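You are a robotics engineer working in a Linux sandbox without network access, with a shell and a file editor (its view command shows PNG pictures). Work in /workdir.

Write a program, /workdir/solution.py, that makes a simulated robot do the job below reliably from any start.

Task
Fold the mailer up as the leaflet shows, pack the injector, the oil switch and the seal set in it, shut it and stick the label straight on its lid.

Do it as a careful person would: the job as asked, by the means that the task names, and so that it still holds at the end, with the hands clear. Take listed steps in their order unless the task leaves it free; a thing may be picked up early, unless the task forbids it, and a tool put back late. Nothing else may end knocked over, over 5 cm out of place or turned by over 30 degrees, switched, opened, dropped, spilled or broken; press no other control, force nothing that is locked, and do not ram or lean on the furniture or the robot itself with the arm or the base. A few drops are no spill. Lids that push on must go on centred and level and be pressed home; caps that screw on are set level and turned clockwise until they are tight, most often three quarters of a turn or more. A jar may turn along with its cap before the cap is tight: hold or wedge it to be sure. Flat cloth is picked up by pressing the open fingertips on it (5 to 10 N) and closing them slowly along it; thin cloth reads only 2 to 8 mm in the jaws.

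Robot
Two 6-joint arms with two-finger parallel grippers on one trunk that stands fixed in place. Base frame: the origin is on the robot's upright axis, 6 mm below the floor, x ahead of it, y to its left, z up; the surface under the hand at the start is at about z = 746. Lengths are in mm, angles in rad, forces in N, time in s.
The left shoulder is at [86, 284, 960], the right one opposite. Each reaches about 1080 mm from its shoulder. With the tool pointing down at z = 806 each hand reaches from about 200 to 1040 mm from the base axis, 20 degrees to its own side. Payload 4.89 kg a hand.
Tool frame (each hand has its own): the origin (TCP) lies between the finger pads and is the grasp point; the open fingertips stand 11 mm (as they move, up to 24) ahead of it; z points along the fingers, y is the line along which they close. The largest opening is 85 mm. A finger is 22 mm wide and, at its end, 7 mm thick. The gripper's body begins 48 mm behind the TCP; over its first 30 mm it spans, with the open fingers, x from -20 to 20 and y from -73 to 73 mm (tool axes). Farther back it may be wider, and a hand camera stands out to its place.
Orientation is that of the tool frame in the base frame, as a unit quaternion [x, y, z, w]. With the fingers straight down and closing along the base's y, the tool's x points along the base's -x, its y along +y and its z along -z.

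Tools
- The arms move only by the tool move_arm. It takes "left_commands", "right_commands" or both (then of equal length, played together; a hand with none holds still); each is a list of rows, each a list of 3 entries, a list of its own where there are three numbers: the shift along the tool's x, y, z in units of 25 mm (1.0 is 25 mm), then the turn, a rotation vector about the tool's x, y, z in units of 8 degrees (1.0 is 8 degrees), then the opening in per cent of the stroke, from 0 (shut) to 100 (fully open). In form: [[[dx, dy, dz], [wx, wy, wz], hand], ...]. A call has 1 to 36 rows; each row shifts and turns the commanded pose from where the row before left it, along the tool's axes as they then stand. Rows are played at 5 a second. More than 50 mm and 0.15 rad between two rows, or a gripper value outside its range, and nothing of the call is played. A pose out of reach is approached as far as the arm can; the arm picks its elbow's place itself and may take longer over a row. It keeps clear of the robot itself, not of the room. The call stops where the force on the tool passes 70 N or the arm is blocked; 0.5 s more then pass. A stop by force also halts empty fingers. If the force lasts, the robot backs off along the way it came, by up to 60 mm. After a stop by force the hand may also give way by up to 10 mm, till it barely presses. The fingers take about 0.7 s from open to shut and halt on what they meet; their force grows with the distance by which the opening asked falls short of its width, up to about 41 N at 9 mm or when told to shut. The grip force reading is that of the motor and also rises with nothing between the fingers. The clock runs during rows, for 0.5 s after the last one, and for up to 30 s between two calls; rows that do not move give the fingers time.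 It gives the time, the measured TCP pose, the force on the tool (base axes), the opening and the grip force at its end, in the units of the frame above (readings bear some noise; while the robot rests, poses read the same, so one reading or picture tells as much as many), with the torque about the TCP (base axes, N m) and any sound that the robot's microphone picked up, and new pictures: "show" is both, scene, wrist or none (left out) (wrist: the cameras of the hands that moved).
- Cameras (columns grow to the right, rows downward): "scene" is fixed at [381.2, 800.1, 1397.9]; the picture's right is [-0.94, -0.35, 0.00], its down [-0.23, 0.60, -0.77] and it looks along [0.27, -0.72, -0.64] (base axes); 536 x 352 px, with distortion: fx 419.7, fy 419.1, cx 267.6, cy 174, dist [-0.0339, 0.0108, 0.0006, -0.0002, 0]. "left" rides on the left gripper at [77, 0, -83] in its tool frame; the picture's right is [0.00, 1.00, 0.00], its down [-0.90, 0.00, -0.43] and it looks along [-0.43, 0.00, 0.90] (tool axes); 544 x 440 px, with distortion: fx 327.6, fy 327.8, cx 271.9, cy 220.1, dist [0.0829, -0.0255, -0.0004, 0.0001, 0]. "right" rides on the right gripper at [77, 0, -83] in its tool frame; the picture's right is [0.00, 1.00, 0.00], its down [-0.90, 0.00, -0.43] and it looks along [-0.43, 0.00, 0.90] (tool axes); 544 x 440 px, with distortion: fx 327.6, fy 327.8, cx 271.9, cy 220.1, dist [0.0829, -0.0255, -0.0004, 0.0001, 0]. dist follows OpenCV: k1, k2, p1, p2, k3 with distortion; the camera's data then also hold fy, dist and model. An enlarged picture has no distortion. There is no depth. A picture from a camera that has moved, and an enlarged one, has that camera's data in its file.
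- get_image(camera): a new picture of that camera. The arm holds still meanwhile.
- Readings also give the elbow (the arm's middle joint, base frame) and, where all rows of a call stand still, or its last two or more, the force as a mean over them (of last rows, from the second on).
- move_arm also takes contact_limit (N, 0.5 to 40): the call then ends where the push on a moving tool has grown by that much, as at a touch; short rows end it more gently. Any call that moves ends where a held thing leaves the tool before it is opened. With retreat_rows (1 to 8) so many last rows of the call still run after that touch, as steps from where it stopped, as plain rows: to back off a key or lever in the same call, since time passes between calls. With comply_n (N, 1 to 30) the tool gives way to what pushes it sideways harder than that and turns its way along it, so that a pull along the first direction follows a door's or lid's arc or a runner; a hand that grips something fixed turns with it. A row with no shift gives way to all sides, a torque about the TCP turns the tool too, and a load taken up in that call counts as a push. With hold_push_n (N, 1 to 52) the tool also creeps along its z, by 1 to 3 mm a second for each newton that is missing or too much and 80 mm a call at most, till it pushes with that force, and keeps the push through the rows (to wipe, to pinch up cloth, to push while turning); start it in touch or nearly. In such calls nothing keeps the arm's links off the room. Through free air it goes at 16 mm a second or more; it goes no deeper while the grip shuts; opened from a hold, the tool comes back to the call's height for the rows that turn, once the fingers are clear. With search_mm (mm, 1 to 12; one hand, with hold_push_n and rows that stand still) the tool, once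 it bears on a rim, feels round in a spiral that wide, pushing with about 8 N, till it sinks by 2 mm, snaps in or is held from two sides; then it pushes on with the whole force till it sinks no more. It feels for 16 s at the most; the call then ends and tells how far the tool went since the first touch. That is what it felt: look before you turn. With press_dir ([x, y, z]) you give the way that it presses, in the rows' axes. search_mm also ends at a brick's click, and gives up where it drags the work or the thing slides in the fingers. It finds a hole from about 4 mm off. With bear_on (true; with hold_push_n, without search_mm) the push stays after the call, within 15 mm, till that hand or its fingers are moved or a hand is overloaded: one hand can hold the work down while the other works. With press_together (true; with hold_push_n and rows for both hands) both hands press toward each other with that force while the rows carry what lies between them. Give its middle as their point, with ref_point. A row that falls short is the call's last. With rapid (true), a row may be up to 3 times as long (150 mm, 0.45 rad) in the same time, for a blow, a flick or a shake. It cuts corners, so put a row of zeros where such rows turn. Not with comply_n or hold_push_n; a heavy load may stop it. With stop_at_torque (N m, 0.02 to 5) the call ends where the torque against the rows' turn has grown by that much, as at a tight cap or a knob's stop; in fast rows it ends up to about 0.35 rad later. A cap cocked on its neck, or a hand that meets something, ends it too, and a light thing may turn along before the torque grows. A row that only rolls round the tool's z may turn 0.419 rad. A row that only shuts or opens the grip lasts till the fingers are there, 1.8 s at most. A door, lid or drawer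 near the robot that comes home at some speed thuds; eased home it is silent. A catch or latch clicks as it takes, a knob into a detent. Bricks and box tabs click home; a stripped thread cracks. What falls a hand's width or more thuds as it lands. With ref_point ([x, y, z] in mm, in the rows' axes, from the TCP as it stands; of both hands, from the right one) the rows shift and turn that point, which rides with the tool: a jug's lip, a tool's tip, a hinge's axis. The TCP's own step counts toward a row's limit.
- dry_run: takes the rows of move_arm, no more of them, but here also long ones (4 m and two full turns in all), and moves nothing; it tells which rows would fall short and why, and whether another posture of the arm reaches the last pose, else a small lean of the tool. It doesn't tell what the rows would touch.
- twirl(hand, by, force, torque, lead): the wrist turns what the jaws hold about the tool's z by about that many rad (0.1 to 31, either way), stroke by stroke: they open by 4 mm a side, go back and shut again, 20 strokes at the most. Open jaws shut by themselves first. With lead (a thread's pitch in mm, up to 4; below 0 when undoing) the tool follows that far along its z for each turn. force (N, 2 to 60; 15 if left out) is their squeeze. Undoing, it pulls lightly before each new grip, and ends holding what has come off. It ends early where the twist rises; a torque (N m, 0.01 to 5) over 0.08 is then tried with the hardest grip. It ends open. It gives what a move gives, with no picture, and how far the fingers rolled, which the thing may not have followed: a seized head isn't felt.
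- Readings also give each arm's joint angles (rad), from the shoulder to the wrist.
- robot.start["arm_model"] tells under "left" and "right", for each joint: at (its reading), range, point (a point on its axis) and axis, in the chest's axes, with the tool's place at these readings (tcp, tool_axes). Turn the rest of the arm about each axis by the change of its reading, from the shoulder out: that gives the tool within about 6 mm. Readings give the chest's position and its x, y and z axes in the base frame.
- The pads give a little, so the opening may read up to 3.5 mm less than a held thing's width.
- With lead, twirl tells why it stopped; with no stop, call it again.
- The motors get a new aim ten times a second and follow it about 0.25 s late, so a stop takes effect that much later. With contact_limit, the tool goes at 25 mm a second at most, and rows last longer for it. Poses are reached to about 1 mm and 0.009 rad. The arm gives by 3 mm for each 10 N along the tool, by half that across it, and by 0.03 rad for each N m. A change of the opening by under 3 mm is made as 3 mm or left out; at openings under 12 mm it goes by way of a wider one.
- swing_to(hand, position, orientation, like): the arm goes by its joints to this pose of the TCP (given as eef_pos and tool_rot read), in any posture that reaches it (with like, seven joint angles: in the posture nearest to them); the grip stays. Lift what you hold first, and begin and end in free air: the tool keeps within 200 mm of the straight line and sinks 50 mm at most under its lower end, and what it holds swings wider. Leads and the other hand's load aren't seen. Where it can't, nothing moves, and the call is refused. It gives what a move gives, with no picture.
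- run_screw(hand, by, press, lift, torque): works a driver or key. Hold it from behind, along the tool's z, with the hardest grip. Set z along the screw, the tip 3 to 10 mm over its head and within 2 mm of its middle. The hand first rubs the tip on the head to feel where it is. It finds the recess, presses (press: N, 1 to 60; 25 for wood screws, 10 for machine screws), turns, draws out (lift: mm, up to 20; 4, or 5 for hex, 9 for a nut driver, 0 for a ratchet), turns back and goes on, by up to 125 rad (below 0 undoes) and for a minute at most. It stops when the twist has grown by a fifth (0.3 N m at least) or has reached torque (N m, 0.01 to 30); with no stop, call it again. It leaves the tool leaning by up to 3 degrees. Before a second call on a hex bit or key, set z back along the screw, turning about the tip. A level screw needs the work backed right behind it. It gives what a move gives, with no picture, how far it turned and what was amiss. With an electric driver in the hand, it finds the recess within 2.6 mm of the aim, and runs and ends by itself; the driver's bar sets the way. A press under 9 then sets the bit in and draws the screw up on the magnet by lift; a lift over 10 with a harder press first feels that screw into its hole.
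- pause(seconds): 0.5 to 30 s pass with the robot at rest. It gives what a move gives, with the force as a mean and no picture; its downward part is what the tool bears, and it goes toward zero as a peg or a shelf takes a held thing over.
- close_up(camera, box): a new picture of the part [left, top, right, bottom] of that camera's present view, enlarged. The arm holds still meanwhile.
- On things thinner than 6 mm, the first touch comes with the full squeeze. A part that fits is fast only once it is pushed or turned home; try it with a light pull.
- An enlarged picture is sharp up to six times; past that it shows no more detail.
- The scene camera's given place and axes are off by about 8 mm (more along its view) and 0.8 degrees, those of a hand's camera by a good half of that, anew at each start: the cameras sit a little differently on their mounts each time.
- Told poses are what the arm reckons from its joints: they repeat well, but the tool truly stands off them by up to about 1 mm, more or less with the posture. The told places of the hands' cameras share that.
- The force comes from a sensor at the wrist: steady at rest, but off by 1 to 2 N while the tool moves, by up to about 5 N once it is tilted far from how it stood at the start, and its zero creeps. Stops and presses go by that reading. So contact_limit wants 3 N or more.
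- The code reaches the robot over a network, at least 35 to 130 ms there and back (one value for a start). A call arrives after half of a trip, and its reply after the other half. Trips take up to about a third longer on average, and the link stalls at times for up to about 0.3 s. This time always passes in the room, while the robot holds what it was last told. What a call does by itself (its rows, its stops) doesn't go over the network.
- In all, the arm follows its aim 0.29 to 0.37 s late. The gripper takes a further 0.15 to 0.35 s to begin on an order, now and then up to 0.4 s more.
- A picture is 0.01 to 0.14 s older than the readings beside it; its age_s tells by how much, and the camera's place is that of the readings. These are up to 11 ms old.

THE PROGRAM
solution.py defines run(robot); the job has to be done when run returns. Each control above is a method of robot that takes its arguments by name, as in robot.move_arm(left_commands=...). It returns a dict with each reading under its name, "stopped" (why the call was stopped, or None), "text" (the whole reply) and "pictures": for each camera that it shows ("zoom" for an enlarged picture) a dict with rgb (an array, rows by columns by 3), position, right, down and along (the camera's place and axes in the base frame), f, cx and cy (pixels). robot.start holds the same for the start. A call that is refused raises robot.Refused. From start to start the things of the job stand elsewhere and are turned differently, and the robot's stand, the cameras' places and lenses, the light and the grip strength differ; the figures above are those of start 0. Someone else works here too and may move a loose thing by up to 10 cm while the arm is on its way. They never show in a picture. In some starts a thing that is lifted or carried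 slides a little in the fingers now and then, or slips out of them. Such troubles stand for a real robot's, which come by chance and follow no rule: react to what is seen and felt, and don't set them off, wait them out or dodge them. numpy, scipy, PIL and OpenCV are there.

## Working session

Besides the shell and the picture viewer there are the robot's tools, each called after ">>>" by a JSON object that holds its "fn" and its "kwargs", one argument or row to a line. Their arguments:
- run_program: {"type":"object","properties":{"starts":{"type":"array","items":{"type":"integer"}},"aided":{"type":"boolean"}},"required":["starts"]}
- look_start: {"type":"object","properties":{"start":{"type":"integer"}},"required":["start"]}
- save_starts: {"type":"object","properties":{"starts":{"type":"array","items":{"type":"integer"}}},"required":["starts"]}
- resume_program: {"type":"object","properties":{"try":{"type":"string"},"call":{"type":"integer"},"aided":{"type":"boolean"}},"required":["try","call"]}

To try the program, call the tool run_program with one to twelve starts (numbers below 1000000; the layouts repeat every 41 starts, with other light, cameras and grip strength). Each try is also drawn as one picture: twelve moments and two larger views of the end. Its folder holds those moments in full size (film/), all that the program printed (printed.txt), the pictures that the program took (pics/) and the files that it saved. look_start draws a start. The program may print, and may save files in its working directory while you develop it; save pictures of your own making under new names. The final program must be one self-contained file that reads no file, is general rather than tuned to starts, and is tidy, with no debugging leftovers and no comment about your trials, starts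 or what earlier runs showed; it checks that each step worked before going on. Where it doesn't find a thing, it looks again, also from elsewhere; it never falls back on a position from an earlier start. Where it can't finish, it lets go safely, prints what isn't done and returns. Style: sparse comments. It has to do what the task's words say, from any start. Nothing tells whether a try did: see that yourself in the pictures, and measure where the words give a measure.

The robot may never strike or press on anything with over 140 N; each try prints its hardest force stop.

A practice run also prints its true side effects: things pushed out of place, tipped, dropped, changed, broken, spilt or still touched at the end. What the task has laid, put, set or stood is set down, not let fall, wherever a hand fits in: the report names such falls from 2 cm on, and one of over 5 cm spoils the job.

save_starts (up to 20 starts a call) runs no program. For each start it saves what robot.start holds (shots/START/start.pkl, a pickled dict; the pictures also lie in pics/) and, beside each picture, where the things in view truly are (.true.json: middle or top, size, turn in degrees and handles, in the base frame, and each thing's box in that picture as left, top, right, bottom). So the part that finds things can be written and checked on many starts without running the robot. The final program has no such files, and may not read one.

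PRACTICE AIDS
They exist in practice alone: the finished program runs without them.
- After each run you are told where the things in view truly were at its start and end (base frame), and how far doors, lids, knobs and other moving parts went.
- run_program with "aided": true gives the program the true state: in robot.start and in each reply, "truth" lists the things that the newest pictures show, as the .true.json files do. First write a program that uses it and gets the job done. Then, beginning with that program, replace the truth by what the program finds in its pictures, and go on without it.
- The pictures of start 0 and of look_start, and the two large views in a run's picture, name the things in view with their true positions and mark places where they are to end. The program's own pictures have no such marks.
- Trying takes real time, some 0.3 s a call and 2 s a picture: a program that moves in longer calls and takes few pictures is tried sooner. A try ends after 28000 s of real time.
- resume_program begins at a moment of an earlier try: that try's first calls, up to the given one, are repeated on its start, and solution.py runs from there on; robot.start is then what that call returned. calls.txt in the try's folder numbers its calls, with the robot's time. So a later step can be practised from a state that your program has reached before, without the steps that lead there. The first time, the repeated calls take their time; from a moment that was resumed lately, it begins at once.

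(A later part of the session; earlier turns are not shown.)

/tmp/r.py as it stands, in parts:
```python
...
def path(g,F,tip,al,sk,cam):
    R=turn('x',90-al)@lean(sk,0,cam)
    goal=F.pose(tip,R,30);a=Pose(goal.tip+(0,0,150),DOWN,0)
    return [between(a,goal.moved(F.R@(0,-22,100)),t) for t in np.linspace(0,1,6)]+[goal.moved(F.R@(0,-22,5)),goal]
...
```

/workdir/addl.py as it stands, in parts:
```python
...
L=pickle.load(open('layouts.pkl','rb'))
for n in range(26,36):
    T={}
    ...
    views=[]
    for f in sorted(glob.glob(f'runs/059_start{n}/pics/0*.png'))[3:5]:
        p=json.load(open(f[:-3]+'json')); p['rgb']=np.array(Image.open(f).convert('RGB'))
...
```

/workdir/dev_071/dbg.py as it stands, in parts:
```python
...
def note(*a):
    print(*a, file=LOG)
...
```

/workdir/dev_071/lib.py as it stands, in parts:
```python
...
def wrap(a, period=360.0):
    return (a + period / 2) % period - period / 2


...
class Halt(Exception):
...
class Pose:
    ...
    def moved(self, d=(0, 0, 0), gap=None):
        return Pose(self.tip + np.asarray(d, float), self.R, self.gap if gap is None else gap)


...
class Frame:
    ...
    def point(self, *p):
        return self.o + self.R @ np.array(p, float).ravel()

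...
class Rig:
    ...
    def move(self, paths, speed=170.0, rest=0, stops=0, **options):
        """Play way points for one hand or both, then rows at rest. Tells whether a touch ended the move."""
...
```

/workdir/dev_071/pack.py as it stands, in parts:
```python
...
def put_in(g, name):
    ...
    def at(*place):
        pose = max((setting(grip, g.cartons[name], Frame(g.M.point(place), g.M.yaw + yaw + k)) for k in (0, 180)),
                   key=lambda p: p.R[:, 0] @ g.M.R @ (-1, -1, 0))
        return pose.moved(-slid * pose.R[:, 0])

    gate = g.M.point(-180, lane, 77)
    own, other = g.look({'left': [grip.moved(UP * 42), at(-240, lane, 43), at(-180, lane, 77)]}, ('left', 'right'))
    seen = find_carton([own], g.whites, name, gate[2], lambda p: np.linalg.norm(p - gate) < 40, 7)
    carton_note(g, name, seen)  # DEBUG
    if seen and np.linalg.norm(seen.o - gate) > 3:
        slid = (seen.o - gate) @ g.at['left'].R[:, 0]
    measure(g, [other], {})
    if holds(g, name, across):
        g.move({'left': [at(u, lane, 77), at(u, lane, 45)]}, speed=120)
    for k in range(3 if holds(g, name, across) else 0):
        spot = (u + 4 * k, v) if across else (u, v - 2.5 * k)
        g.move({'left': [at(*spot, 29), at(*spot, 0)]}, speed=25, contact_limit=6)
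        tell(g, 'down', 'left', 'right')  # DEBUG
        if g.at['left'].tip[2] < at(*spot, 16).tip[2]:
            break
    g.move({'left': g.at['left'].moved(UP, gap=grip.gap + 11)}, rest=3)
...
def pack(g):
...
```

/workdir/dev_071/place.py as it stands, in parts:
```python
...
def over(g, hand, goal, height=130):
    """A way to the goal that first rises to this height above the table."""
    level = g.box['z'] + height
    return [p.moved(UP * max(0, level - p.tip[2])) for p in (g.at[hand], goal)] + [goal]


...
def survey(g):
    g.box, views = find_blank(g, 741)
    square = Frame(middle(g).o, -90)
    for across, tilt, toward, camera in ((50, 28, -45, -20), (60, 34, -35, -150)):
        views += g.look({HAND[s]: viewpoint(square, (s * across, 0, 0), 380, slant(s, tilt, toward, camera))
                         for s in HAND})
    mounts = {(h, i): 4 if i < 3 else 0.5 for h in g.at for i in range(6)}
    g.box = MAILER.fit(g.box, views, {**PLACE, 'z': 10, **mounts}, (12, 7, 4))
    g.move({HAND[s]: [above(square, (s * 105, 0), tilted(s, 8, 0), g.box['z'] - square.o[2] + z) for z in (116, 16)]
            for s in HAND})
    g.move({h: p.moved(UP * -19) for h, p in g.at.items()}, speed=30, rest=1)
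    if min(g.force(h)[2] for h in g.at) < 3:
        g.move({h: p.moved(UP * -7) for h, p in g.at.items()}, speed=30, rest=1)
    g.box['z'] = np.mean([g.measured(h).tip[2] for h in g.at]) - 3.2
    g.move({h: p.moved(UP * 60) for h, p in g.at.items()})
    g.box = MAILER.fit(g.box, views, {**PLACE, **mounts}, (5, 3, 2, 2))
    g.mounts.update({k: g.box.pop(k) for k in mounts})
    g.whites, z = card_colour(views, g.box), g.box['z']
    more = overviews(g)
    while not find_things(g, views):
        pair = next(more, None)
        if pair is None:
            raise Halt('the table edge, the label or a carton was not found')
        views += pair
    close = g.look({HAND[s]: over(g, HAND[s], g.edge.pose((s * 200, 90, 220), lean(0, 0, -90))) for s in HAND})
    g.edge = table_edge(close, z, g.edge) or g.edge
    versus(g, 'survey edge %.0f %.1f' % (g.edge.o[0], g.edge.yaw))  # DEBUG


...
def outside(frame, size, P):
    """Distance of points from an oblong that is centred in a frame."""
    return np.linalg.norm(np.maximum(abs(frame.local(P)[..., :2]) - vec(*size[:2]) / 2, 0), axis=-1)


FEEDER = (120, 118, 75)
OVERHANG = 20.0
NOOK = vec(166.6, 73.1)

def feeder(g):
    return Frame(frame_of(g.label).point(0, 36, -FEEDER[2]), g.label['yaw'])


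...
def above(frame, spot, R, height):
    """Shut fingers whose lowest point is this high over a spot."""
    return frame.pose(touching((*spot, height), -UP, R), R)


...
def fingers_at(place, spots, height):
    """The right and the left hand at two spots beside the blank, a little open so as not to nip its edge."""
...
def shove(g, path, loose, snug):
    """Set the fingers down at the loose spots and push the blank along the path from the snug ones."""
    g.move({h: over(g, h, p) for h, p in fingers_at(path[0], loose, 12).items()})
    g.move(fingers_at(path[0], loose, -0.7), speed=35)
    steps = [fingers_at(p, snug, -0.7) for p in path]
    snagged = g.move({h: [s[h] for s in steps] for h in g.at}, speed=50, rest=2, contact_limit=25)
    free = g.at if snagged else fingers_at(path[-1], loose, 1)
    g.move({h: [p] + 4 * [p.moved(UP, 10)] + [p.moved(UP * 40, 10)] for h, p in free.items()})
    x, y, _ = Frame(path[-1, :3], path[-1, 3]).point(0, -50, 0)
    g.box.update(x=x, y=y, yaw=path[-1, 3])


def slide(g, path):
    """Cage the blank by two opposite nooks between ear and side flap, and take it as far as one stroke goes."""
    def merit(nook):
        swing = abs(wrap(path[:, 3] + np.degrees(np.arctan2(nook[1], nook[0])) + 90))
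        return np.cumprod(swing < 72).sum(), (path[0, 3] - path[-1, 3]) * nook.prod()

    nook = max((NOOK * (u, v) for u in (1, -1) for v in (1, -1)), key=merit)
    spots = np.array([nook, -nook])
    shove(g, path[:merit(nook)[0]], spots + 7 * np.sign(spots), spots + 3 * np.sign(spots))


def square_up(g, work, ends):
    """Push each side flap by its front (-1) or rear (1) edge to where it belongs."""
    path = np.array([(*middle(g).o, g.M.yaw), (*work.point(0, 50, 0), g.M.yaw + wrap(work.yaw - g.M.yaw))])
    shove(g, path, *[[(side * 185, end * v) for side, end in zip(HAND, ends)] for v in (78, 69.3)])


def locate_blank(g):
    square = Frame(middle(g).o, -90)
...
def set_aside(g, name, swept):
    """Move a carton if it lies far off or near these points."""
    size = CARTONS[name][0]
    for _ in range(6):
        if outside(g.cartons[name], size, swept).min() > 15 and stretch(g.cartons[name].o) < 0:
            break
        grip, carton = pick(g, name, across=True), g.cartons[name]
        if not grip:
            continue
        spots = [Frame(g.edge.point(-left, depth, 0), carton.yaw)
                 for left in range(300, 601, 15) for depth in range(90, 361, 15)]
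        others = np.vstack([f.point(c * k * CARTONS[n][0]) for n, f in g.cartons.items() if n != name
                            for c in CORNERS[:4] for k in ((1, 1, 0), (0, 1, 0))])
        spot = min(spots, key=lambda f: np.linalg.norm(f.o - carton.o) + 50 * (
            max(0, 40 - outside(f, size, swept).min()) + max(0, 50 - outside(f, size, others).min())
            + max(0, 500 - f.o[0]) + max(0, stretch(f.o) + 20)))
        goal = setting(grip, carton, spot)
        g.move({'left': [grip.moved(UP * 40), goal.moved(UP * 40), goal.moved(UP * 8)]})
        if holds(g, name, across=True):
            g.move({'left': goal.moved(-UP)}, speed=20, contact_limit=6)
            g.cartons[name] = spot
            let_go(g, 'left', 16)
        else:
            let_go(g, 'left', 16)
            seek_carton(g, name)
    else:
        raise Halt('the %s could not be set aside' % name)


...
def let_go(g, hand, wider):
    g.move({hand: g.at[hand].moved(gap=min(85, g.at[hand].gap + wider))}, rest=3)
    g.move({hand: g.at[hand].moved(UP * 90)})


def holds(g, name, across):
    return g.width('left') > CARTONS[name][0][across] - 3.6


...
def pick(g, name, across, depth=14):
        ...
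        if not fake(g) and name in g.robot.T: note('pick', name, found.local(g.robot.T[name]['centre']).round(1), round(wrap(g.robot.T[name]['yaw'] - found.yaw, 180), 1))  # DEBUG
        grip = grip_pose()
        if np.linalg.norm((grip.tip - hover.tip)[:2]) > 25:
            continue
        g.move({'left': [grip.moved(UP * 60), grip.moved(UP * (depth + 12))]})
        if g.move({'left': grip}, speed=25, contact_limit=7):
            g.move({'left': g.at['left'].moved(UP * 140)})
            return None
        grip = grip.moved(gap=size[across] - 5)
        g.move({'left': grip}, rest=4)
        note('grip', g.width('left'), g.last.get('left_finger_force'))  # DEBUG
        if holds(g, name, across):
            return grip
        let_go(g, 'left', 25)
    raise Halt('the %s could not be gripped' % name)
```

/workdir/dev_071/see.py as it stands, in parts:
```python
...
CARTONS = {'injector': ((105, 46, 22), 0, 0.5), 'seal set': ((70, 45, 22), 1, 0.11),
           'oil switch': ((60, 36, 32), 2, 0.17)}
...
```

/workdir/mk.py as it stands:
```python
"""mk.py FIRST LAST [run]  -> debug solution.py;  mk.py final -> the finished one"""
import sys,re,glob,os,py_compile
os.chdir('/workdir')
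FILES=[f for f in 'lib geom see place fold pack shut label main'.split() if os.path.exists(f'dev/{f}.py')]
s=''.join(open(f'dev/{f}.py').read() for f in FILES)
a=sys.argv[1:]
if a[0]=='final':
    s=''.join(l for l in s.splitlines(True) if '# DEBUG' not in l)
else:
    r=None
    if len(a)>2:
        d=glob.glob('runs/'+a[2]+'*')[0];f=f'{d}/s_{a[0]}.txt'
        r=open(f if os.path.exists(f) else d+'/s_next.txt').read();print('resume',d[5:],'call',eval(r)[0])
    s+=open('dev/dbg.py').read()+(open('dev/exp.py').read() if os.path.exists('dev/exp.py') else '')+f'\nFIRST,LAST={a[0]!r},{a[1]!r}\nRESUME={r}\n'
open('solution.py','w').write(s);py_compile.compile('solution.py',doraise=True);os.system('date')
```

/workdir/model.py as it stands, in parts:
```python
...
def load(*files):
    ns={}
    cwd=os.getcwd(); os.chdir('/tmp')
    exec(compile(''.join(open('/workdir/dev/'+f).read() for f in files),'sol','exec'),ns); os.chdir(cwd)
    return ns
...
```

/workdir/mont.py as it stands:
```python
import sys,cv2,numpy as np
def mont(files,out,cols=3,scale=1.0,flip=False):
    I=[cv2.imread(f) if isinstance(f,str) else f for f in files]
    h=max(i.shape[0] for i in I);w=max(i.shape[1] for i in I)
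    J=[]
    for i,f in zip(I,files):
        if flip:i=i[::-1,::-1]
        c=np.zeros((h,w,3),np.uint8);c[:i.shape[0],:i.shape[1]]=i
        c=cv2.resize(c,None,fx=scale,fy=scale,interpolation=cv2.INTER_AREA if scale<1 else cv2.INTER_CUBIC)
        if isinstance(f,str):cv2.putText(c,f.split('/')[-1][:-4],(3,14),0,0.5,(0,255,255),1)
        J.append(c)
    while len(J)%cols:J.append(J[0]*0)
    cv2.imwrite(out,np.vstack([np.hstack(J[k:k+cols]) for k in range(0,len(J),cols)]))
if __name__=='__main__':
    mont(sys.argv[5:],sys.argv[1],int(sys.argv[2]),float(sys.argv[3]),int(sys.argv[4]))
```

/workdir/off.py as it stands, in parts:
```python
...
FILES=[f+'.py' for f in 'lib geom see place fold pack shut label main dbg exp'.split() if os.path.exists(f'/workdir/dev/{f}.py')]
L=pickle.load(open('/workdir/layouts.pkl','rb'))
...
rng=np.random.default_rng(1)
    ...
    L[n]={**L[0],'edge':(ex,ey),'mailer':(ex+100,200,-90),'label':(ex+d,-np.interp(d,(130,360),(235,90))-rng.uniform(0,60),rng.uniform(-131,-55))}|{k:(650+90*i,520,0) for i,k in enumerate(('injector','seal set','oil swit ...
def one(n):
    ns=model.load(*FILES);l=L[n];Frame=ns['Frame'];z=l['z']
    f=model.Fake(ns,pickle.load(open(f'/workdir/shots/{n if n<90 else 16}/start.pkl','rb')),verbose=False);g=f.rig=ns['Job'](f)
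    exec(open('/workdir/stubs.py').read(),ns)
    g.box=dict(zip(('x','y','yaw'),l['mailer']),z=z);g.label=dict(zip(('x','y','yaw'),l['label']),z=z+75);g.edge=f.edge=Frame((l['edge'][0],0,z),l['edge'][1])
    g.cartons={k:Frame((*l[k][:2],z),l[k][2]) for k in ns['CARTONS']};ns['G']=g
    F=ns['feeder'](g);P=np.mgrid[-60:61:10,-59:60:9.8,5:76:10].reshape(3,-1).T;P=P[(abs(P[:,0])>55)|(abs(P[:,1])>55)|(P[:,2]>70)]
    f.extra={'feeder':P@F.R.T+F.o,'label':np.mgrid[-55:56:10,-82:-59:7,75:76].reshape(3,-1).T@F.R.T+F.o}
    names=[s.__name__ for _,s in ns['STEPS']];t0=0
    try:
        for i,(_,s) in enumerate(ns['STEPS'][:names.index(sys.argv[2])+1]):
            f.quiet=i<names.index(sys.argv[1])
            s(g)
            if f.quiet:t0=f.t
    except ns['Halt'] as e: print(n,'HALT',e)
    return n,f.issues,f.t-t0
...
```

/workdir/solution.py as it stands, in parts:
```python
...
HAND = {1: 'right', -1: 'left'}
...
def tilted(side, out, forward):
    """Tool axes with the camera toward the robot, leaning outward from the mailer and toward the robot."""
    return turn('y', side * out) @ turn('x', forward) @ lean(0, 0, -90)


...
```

View /workdir/runs/071_start37/film.png

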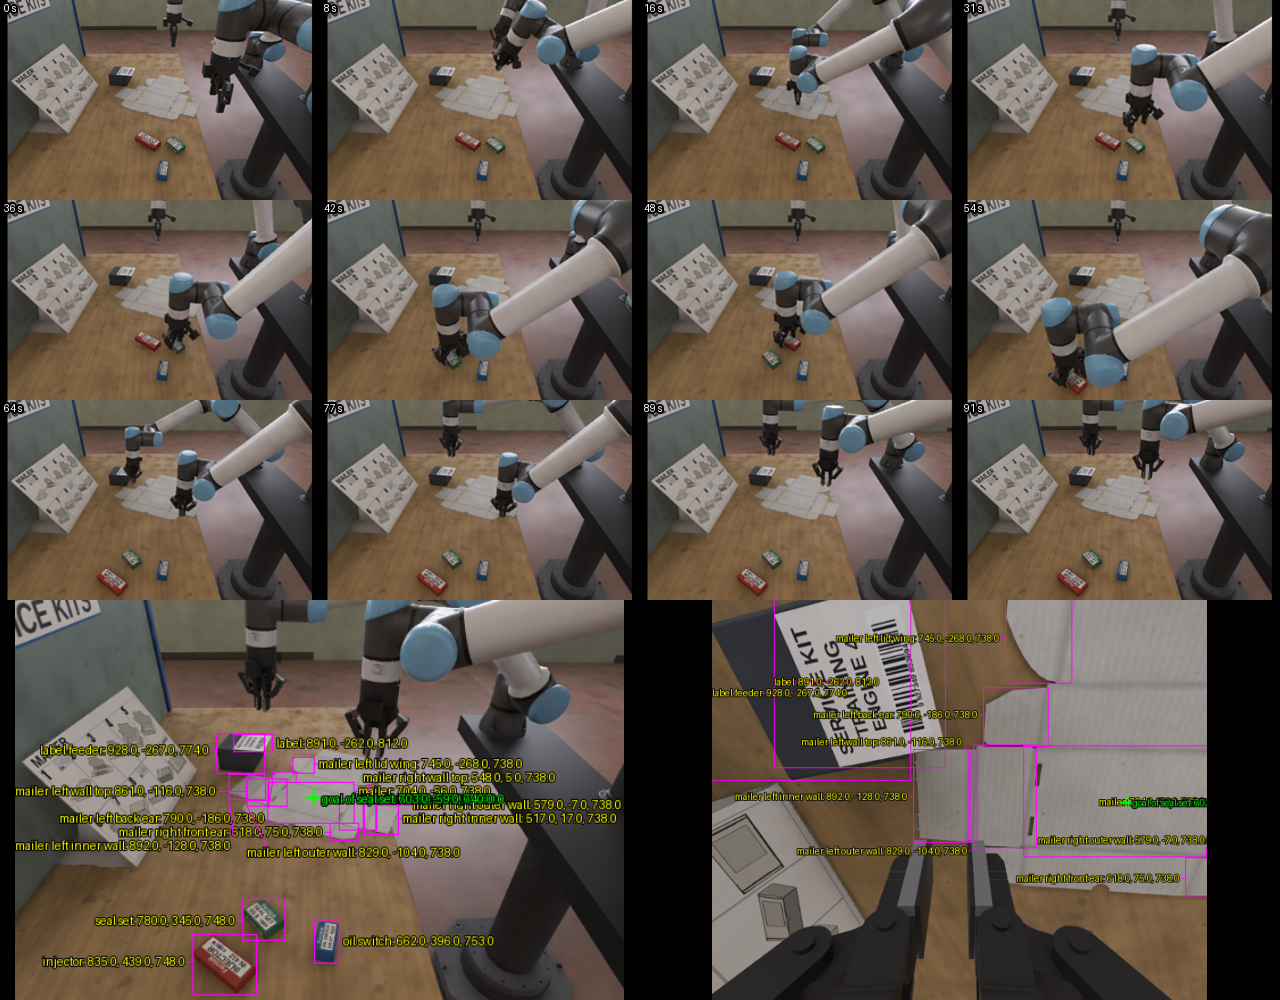

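```bash
cd /workdir && P=runs/071_start36/pics; python3 mont.py /tmp/a.png 3 0.8 0 $P/027_left.png $P/038_left.png $P/051_left.png $P/053_left.png $P/062_left.png $P/255_left.png; cat stubs.py; grep -n "feeder\|extra\|def \|ARM" model.py | head -40
```

```text
def _look(self,paths=None,hands=None):
    if paths: self.move(paths,speed=200,rest=2)
    return [None]*len(hands or paths)
Job.look=_look
Sheet.fit=lambda s,start,views,free,*a,**k:{**{k:0.0 for k in free},**start}
Sheet.support=lambda s,*a,**k:np.ones(300)
def find_blank(g,z):
    o=overviews(g);next(o);next(o);return g.box,[]
def card_colour(*a): return None
def find_things(*a): return True
def table_edge(*a): return None
def find_carton(v,w,name,floor,where,*a): return G.cartons[name] if where(G.cartons[name].o) else None
def holds(*a,**k): return True
_survey=survey
def survey(g):
    z=g.box['z'];_survey(g);g.box['z']=z
STEPS[0]=('',survey)
Sheet.scan=lambda s,st,*a,**k:st

_put=put_in
def put_in(g,name):
    _put(g,name);g.cartons[name]=Frame(g.M.point(*STOWAGE[name][0],3),g.M.yaw+STOWAGE[name][1])
    if __import__('os').environ.get('SLIP') and name not in _slipped:
        _slipped.add(name);g.cartons[name]=Frame(g.M.point(-105-CARTONS[name][0][name=='oil switch']/2,-18,0),g.M.yaw+STOWAGE[name][1])
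_slipped=set()
_pb=push_back
def push_back(g):
    _pb(g);g.cartons['injector']=Frame(g.M.point(-25,29,3),g.M.yaw)

def flat_picture(*a): return None
def find_lettering(v,l,place,*a): return place
LABEL.support=lambda *a,**k:np.ones(300)*(k.get('reach')!=4)
_n=[0]
def lid_is_down(g,views):
    _n[0]+=1
    if _n[0]%4==1: g.box.update(lid=49,tuck=55); return False
    return True
_pl=press_lid
def press_lid(g): _pl(g); return True
5:def load(*files):
12:def rod(a,t):
15:    def __init__(s,h):
19:    def fk(s,q):
24:    def ik(s,p,R):
32:    def capsules(s):
36:def tipl(g): return np.sqrt(57.5**2-(g/2-5.5)**2)-33
37:def box(P,lo,hi):
40:def seg(P,a,b):
42:def ext(d2,d1): return np.hypot(np.maximum(d2,0),np.maximum(d1,0))+np.minimum(np.maximum(d1,d2),0)
43:def grip_sdf(P,gap):
52:def grip_cloud(gap):
58:def panel_clouds(ns):
68:    def __init__(s,ns,start=START,near=4,verbose=True):
71:        s.clouds=panel_clouds(ns);s.rig=None;s.extra={};s.issues=[]
73:    def reply(s):
77:    def get_image(s,**k): return {}
79:    def dry_run(s,**k):
88:    def pause(s,**k): return s.reply()
89:    def move_arm(s,left_commands=None,right_commands=None,**k):
91:        def low(key,d,lim):
94:        cl=dict(s.extra);old=getattr(s,'old',ang);s.old=dict(ang)
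118:                        k2=min(D,key=D.get);low(h[0]+' '+k2.upper()+'/'+nm,D[k2],25 if nm in('feeder','label') else s.near or 10)
132:                    low('ARMS',seg(G,p,q).min()-r,25)
133:                    for k3,(p3,q3,r3) in C[h].items(): low('ARMS',seg(np.linspace(p3,q3,12),p,q).min()-r-r3,25)
145:def summary(fakes,top=25):
155:def things(s):
158:def feasible(a,pose):
```

View /tmp/a.png

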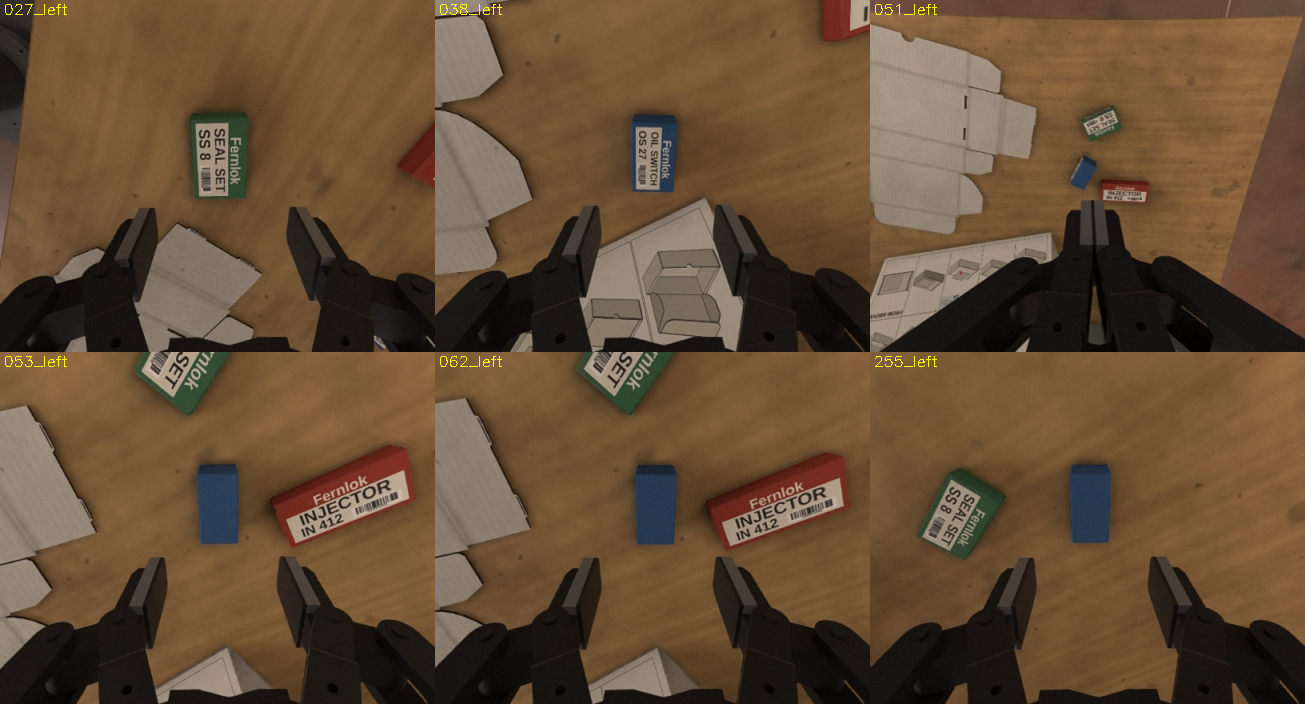

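>>> {"fn": "save_starts", "kwargs": {
  "starts": [36,37,38,39,40]
}}

```text
shots/36: start.pkl, pics/000_scene.true.json, pics/000_right.true.json, pics/000_left.true.json
shots/37: start.pkl, pics/000_scene.true.json, pics/000_right.true.json, pics/000_left.true.json
shots/38: start.pkl, pics/000_scene.true.json, pics/000_right.true.json, pics/000_left.true.json
shots/39: start.pkl, pics/000_scene.true.json, pics/000_right.true.json, pics/000_left.true.json
shots/40: start.pkl, pics/000_scene.true.json, pics/000_right.true.json, pics/000_left.true.json
```

```bash
cd /workdir && sed -i 's/range(26,36)/range(36,41)/; s/059_start/071_start/' addl.py && python3 addl.py | tail -7; sed -n 40,56p model.py; python3 off.py place_blank place_blank 36 37 38 39 40 | grep -i "feeder\|label\|ARMS\|REACH\|JOINT\|time\|HALT" | cut -c1-220; ONLY='feeder|label|ARMS' python3 off.py survey place_blank | cut -c1-250
```

```text
34 edge 538 -93 label 723 -424 -89 feeder u 346..477 d 157..329 work [560.  39.] bench [621. -34.]
35 edge 540 -88 label 686 -292 -56 feeder u 185..373 d 63..266 work [556.  93.] bench [623.  47.]
36 edge 421 -91 label 620 -419 -68 feeder u 314..489 d 140..338 work [442.  40.] bench [619. -33.]
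37 edge 497 -88 label 892 -262 -97 feeder u 209..353 d 331..512 work [516.  41.] bench [621. -26.]
38 edge 529 -94 label 872 -296 -67 feeder u 161..343 d 296..497 work [552.  38.] bench [617. -37.]
39 edge 463 -83 label 681 -200 -76 feeder u 149..289 d 140..318 work [468. 134.] bench [610.  98.]
40 edge 482 -95 label 669 -471 -131 feeder u 378..572 d 153..356 work [505.  38.] bench [617. -41.]
def seg(P,a,b):
    a,b=np.array(a,float),np.array(b,float);t=np.clip((P-a)@(b-a)/((b-a)@(b-a)),0,1);return np.linalg.norm(P-a-t[:,None]*(b-a),axis=1)
def ext(d2,d1): return np.hypot(np.maximum(d2,0),np.maximum(d1,0))+np.minimum(np.maximum(d1,d2),0)
def grip_sdf(P,gap):
    Q=P.copy();Q[:,1]=np.abs(Q[:,1]);h=gap/2;z=tipl(gap);X=np.abs(P[:,0])
    return {'pad':ext(box(Q[:,[0,2]],(-6,z-33),(6,z-5))-5,np.abs(Q[:,1]-h-3.65)-3.65),'backing':box(Q,(-7,h+7,z-40),(7,h+14,z-7.5)),
     'knuckle':ext(seg(Q[:,1:],(h+8,z-45),(h+27,z-52))-6.5,X-13.5),
     'link':np.minimum(ext(seg(Q[:,1:],(h+8,z-50),(13,-78))-6.5,X-19.5),ext(seg(Q[:,1:],(h+27,z-52),(59+3*gap/85,-72-22*gap/85))-6.5,X-16)),
     'palm':np.minimum(box(Q,(-21,-44,-105),(21,44,-70)),box(Q,(-21,-20,-70),(21,20,-49))),
     'body':ext(np.hypot(P[:,0],P[:,1])-38,np.abs(P[:,2]+150)-47),
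     'cam':box(Q,(62,-21,-125),(102,21,-86)),'sbox':box(Q,(-58,-16,-130),(-34,16,-88))}
_c={}
def grip_cloud(gap):
    k=int(round(gap/5))*5
    if k not in _c:
        G=np.mgrid[-60:106:5,-80:81:5,-200:26:5].reshape(3,-1).T.astype(float)
        d=np.min(list(grip_sdf(G,k).values()),0);_c[k]=G[(d<0.5)&(d>-4.5)][::2]
shove:2<slide:8 r KNUCKLE/feeder 13 x1@37; r KNUCKLE/label 5 x1@37; r LINK/feeder -6 x1@37; r LINK/label -6 x1@37; r ELBOW 21 x1@39
shove:3<slide:8 r LINK/feeder -7 x1@37; r LINK/label -8 x1@37
shove:5<slide:8 r LINK/feeder -8 x1@37; r LINK/label -7 x1@37; r PALM/label 11 x1@37
time [56, 77, 57, 46, 45]
survey:10 r LINK/feeder 18 x1@1; r LINK/label 22 x1@1
shove:3<slide:8 r LINK/feeder -7 x4@37; r LINK/label -8 x3@37
shove:2<slide:8 r LINK/label -6 x3@37; r LINK/feeder -6 x3@37; r KNUCKLE/feeder 13 x1@37; r KNUCKLE/label 5 x1@37
shove:5<slide:8 r LINK/label -7 x3@37; r LINK/feeder -8 x3@37; r PALM/label 11 x1@37
time [48, 81, 83, 73, 69, 100, 99, 74, 80, 58, 65, 84, 73, 84, 100, 82, 101, 60, 105, 45, 114, 59, 47, 81, 62, 88, 82, 75, 77, 44, 47, 47, 57, 113, 60, 48, 76, 97, 77, 67, 66, 101, 103, 72, 85, 76, 80, 74]
```

```bash
cd /workdir && python3 - <<'E'
p=open('dev/place.py').read()
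old=p[p.index("def slide(g, path):"):p.index("def square_up")]
new='''def slide(g, path):
    """Cage the blank by two opposite nooks between ear and side flap, and take it as far as one stroke goes."""
    def stroke(nook, limit):
        swing = abs(wrap(path[:, 3] + np.degrees(np.arctan2(nook[1], nook[0])) + 90))
        hands = [fingers_at(p, (nook, -nook), 0)['right'] for p in path]
        knuckles = [[p.tip + p.R @ (0, y, -80) for y in (-60, -20, 20, 60)] for p in hands]
        return np.cumprod((swing < limit) & (outside(feeder(g), FEEDER_AND_LABEL, knuckles).min(1) > 28)).sum()

    for limit in (72, 92, 115):
        steps, _, *nook = max((stroke(n, limit), (path[0, 3] - path[-1, 3]) * n.prod(), *n)
                              for n in NOOK * [(1, 1), (1, -1), (-1, 1), (-1, -1)])
        if steps > 1:
            spots = np.outer((1, -1), nook)
            return shove(g, path[:steps], spots + 7 * np.sign(spots), spots + 3 * np.sign(spots))
    raise Halt('the feeder leaves no room to slide the flat mailer')


'''
p=p.replace(old,new)
p=p.replace("FEEDER = (120, 118, 75)\n","FEEDER = (120, 118, 75)\nFEEDER_AND_LABEL = (120, 164)\n")
p=p.replace('''    g.move({h: over(g, h, p) for h, p in fingers_at(path[0], loose, 12).items()})
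    g.move(fingers_at(path[0], loose, -0.7), speed=35)
''','''    g.move({h: over(g, h, p) for h, p in fingers_at(path[0], loose, 15).items()})
    if g.move(fingers_at(path[0], loose, -0.7), speed=25, contact_limit=30):
        raise Halt('the fingers find no room beside the flat mailer')
''')
p=p.replace('''def holds(g, name, across):
    return g.width('left') > CARTONS[name][0][across] - 3.6
''','''def holds(g):
    return g.width('left') > g.at['left'].gap + 1.4
''')
p=p.replace("holds(g, name, across=True)","holds(g)")
p=p.replace('''        grip = grip.moved(gap=size[across] - 5)
        g.move({'left': grip}, rest=4)
        note('grip', g.width('left'), g.last.get('left_finger_force'))  # DEBUG
        if holds(g, name, across):
            return grip
        let_go(g, 'left', 25)
''','''        # A carton that has slipped may lie on its side.
        for width in size[1:] if across else size[:1]:
            g.move({'left': grip.moved(gap=width - 5)}, rest=4)
            note('grip', g.width('left'), g.last.get('left_finger_force'))  # DEBUG
            if holds(g):
                return grip.moved(gap=width - 5)
        let_go(g, 'left', 25)
''')
open('dev/place.py','w').write(p)
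p=open('dev/pack.py').read().replace("holds(g, name, across)","holds(g)")
open('dev/pack.py','w').write(p)
p=open('off.py').read()
p=p.replace("def one(n):","""_ns=model.load(*FILES);n=200
while n<260:
    ex=rng.uniform(420,560);m=np.array([ex+rng.uniform(190,260),rng.uniform(-170,160),0,rng.uniform(-180,180)])
    lab=(ex+rng.uniform(140,400),m[1]-rng.uniform(150,330),rng.uniform(-131,-55));F=_ns['Frame']((*lab[:2],0),lab[2]);F=_ns['Frame'](F.point(0,36,0),lab[2])
    if 18<_ns['outside'](F,(120,118),_ns['outlines']([m])).min()<50 and lab[1]<-np.interp(lab[0]-ex,(130,360),(235,90)):
        L[n]={**L[100],'edge':(ex,rng.uniform(-96,-83)),'label':lab,'mailer':(*_ns['Frame'](m[:3],m[3]).point(0,-50,0)[:2],m[3])};n+=1
def one(n):""",1)
open('off.py','w').write(p)
E
time ONLY='feeder|label|ARMS|REACH|JOINT' python3 off.py survey place_blank | cut -c1-250; ONLY='feeder|label|ARMS|REACH|JOINT' timeout 400 python3 off.py survey place_blank $(seq 200 239) | cut -c1-250
```

```text
survey:10 r LINK/feeder 18 x1@1; r LINK/label 22 x1@1
shove:3<slide:13 r LINK/feeder 13 x2@26; r LINK/label 15 x1@8
shove:2<slide:13 r LINK/label 22 x1@8; r LINK/feeder 20 x1@26
shove:6<slide:13 r LINK/label 20 x1@8; r LINK/feeder 18 x1@26
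time [48, 82, 84, 73, 70, 101, 100, 75, 80, 59, 66, 85, 74, 85, 101, 84, 102, 61, 106, 46, 115, 60, 48, 81, 63, 89, 83, 75, 78, 45, 47, 48, 58, 115, 61, 49, 76, 87, 77, 68, 66, 102, 104, 73, 86, 77, 81, 75]
shove:3<slide:13 r CAM/label 22 x1@207; r LINK/label 16 x2@233; r LINK/feeder 21 x3@237; r PALM/label 14 x1@233
shove:6<slide:13 r CAM/label 22 x1@207; r LINK/feeder 14 x5@229; r LINK/label 18 x2@229; r PALM/label 18 x1@233
survey:8 r LINK/feeder 16 x1@208; r LINK/label 16 x1@208
survey:10 r LINK/feeder 3 x2@208; r LINK/label 5 x1@208
survey:14 r LINK/feeder 24 x1@208; r LINK/label 23 x1@208
shove:8<slide:13 r LINK/feeder 9 x3@229; r LINK/label 13 x2@229; r PALM/feeder 19 x1@231
shove:2<slide:13 r LINK/label 16 x1@233
time [49, 52, 49, 68, 51, 53, 54, 72, 85, 51, 71, 47, 49, 53, 72, 83, 71, 56, 109, 56, 55, 71, 74, 66, 49, 47, 55, 48, 52, 93, 70, 68, 58, 74, 73, 48, 59, 72, 84, 72]
real	0m47.440s
user	1m33.698s
sys	0m0.210s
```

```bash
cd /workdir && python3 - <<'E'
p=open('dev/place.py').read()
old='''    g.move({HAND[s]: [above(square, (s * 105, 0), tilted(s, 8, 0), g.box['z'] - square.o[2] + z) for z in (116, 16)]
            for s in HAND})
'''
new='''    g.move({HAND[s]: [above(square, (u, 0), tilted(s, 8, 0), g.box['z'] - square.o[2] + z) for z in (116, 16)]
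            for s, u in zip(HAND, (95, -115))})
'''
assert old in p
open('dev/place.py','w').write(p.replace(old,new))
E
python3 mk.py final; awk 'length>120' solution.py
```

```text
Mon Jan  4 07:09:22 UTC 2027
```

>>> {"fn": "run_program", "kwargs": {
  "starts": [36,37]
}}

```text
start 36: the program ran to its end; ended at 670 s after 303 calls; force stops 0; side effects: none; picture: runs/073_start36/film.png
truly, at the start (base frame, mm): mailer middle [569.0, -69.0, 750.0], turned -104.0 degrees; injector middle [755.0, 351.0, 759.0], turned 87.0 degrees; mailer inside top [573.0, -70.0, 751.0], turned -104.0 degrees; oil switch middle [807.0, 148.0, 764.0], turned -22.0 degrees; seal set middle [580.0, 252.0, 759.0], turned -66.0 degrees; label middle [620.0, -419.0, 823.0], turned -68.0 degrees; label feeder middle [654.0, -405.0, 786.0], turned -68.0 degrees; mailer right back ear middle [626.0, -214.0, 750.0], turned to 0.0 degrees (shut 90.0, open 0.0); mailer right lid wing middle [719.0, -224.0, 750.0], turned to 0.0 degrees (shut 90.0, open 0.0); mailer right inner wall middle [520.0, -264.0, 750.0], turned to 0.0 degrees (shut 90.0, open 0.0); mailer right wall top middle [528.0, -231.0, 750.0], turned to 0.0 degrees (shut 90.0, open 0.0); mailer right outer wall middle [536.0, -199.0, 750.0], turned to 0.0 degrees (shut 90.0, open 0.0); mailer left inner wall middle [618.0, 127.0, 750.0], turned to 0.0 degrees (shut 90.0, open 0.0); mailer left wall top middle [610.0, 94.0, 750.0], turned to 0.0 degrees (shut 90.0, open 0.0); mailer back wall middle [658.0, -91.0, 750.0], turned to -0.0 degrees (shut 90.0, open 0.0); mailer lid middle [746.0, -113.0, 750.0], turned to -0.0 degrees (shut 90.0, open 0.0)
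truly, at the end (base frame, mm): label middle [629.0, -54.0, 811.0], turned -91.0 degrees; mailer right wall top middle [622.0, -132.0, 811.0], turned to 87.1 degrees (shut 90.0, open 0.0); mailer left wall top middle [628.0, 68.0, 811.0], turned to 93.4 degrees (shut 90.0, open 0.0); mailer left lid wing middle [629.0, 59.0, 786.0], turned to 92.6 degrees (shut 90.0, open 0.0); mailer right lid wing middle [623.0, -123.0, 786.0], turned to 92.4 degrees (shut 90.0, open 0.0); mailer left outer wall middle [628.0, 72.0, 781.0], turned to 89.6 degrees (shut 90.0, open 0.0); mailer right outer wall middle [622.0, -135.0, 781.0], turned to 89.6 degrees (shut 90.0, open 0.0); mailer right inner wall middle [623.0, -128.0, 781.0], turned to 92.2 degrees (shut 90.0, open 0.0); mailer left inner wall middle [628.0, 64.0, 781.0], turned to 85.9 degrees (shut 90.0, open 0.0); mailer lid middle [626.0, -32.0, 809.0], turned to 91.5 degrees (shut 90.0, open 0.0); mailer front wall middle [564.0, -30.0, 780.0], turned to 89.5 degrees (shut 90.0, open 0.0); mailer tuck flap middle [567.0, -30.0, 779.0], turned to 88.1 degrees (shut 90.0, open 0.0); label feeder middle [654.0, -405.0, 786.0], turned -68.0 degrees; mailer back wall middle [686.0, -34.0, 781.0], turned to 90.7 degrees (shut 90.0, open 0.0)
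truly, parts that move: mailer right back ear turns from 90 (shut) to 0 (open) degrees: 0 at the start, -24.1 to 153.4 on the way, 89.5 at the end; mailer right lid wing turns from 90 (shut) to 0 (open) degrees: 0 at the start, 0 to 156.8 on the way, 92.4 at the end; mailer right inner wall turns from 90 (shut) to 0 (open) degrees: 0 at the start, 0 to 120.4 on the way, 92.2 at the end; mailer right wall top turns from 90 (shut) to 0 (open) degrees: 0 at the start, -0.5 to 94 on the way, 87.1 at the end; mailer right outer wall turns from 90 (shut) to 0 (open) degrees: 0 at the start, 0 to 90.4 on the way, 89.6 at the end; mailer left inner wall turns from 90 (shut) to 0 (open) degrees: 0 at the start, 0 to 109.4 on the way, 85.9 at the end; mailer left wall top turns from 90 (shut) to 0 (open) degrees: 0 at the start, 0 to 98.3 on the way, 93.4 at the end; mailer back wall turns from 90 (shut) to 0 (open) degrees: -0 at the start, -0.7 to 146.4 on the way, 90.7 at the end
The mailer is folded, packed, shut and labelled.

start 37: the program ran to its end; ended at 677 s after 297 calls; force stops 0; side effects: none; picture: runs/073_start37/film.png
truly, at the start (base frame, mm): mailer middle [704.0, -56.0, 738.0], turned 159.0 degrees; injector middle [726.0, 251.0, 748.0], turned -35.0 degrees; mailer inside top [703.0, -59.0, 740.0], turned 159.0 degrees; oil switch middle [662.0, 396.0, 753.0], turned -99.0 degrees; seal set middle [611.0, 270.0, 748.0], turned 133.0 degrees; label middle [892.0, -262.0, 812.0], turned -97.0 degrees; mailer lid middle [639.0, -226.0, 738.0], turned to -0.0 degrees (shut 90.0, open 0.0); mailer back wall middle [671.0, -142.0, 738.0], turned to -0.0 degrees (shut 90.0, open 0.0); mailer right lid wing middle [531.0,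 -186.0, 738.0], turned to 0.0 degrees (shut 90.0, open 0.0); mailer tuck flap middle [607.0, -307.0, 738.0], turned to -0.0 degrees (shut 90.0, open 0.0); mailer right back ear middle [553.0, -94.0, 738.0], turned to 0.0 degrees (shut 90.0, open 0.0); mailer left lid wing middle [745.0, -268.0, 738.0], turned to 0.0 degrees (shut 90.0, open 0.0); mailer left back ear middle [790.0, -186.0, 738.0], turned to 0.0 degrees (shut 90.0, open 0.0); mailer right outer wall middle [579.0, -7.0, 738.0], turned to 0.0 degrees (shut 90.0, open 0.0); mailer right wall top middle [548.0, 5.0, 738.0], turned to 0.0 degrees (shut 90.0, open 0.0); mailer left outer wall middle [829.0, -104.0, 738.0], turned to 0.0 degrees (shut 90.0, open 0.0)
truly, at the end (base frame, mm): label middle [628.0, -42.0, 799.0], turned -87.0 degrees; mailer right wall top middle [629.0, -123.0, 800.0], turned to 84.6 degrees (shut 90.0, open 0.0); mailer left wall top middle [618.0, 77.0, 799.0], turned to 93.6 degrees (shut 90.0, open 0.0); mailer left lid wing middle [619.0, 68.0, 774.0], turned to 91.8 degrees (shut 90.0, open 0.0); mailer right lid wing middle [629.0, -113.0, 774.0], turned to 93.2 degrees (shut 90.0, open 0.0); mailer left outer wall middle [618.0, 81.0, 769.0], turned to 89.6 degrees (shut 90.0, open 0.0); mailer right outer wall middle [629.0, -126.0, 769.0], turned to 89.6 degrees (shut 90.0, open 0.0); mailer right inner wall middle [628.0, -119.0, 770.0], turned to 94.7 degrees (shut 90.0, open 0.0); mailer left inner wall middle [619.0, 74.0, 769.0], turned to 85.7 degrees (shut 90.0, open 0.0); mailer lid middle [624.0, -23.0, 797.0], turned to 91.5 degrees (shut 90.0, open 0.0); mailer front wall middle [562.0, -26.0, 769.0], turned to 89.5 degrees (shut 90.0, open 0.0);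 mailer tuck flap middle [565.0, -26.0, 768.0], turned to 88.1 degrees (shut 90.0, open 0.0); mailer back wall middle [685.0, -20.0, 769.0], turned to 90.7 degrees (shut 90.0, open 0.0); label feeder middle [929.0, -267.0, 774.0], turned -97.0 degrees
truly, parts that move: mailer lid turns from 90 (shut) to 0 (open) degrees: -0 at the start, -1.5 to 91.5 on the way, 91.5 at the end; mailer back wall turns from 90 (shut) to 0 (open) degrees: -0 at the start, -0.8 to 146.9 on the way, 90.7 at the end; mailer right lid wing turns from 90 (shut) to 0 (open) degrees: 0 at the start, 0 to 158 on the way, 93.2 at the end; mailer tuck flap turns from 90 (shut) to 0 (open) degrees: -0 at the start, -0.1 to 119.7 on the way, 88.1 at the end; mailer right back ear turns from 90 (shut) to 0 (open) degrees: 0 at the start, -25.6 to 153 on the way, 89.6 at the end; mailer left lid wing turns from 90 (shut) to 0 (open) degrees: 0 at the start, -0.5 to 155.8 on the way, 91.8 at the end; mailer left back ear turns from 90 (shut) to 0 (open) degrees: 0 at the start, -25.6 to 152 on the way, 89.6 at the end; mailer right outer wall turns from 90 (shut) to 0 (open) degrees: 0 at the start, 0 to 90.9 on the way, 89.6 at the end
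The mailer is folded, packed, shut and labelled.
```

```bash
cd /workdir && cat ends.py; python3 ends.py 073; cp /tmp/a.png /tmp/b.png; python3 ends.py 071
```

```text
"""ends.py RUN: per start, the packed box before shutting and the finished box, from the program's own pictures"""
import sys,glob,cv2,numpy as np
tiles=[]
for d in sorted(glob.glob('/workdir/runs/%s_*'%sys.argv[1]),key=lambda d:int(d.split('start')[1])):
    fs=sorted(glob.glob(d+'/pics/*_right.png'))
    def packed(f):
        im=cv2.imread(f)[60:260,140:420].astype('f4')+8
        b,g,r=np.log(im).transpose(2,0,1)
        return min((b-np.maximum(g,r)>.25).sum(),(g-np.maximum(b,r)>.15).sum(),(r-np.maximum(g,b)>.7).sum())>60
    f=[f for f in fs[-20:-3] if packed(f)] or fs[-1:]
    t=np.hstack([cv2.resize(cv2.imread(x)[40:260,130:440][::-1,::-1],None,fx=1.3,fy=1.3,interpolation=cv2.INTER_CUBIC) for x in (f[-1],fs[-1])])
    cv2.putText(t,d.split('_')[1],(5,20),0,.7,(0,255,255),2); tiles.append(t)
if len(tiles)%2: tiles.append(tiles[0]*0)
cv2.imwrite('/tmp/a.png',np.vstack([np.hstack(tiles[i:i+2]) for i in range(0,len(tiles),2)]))
```

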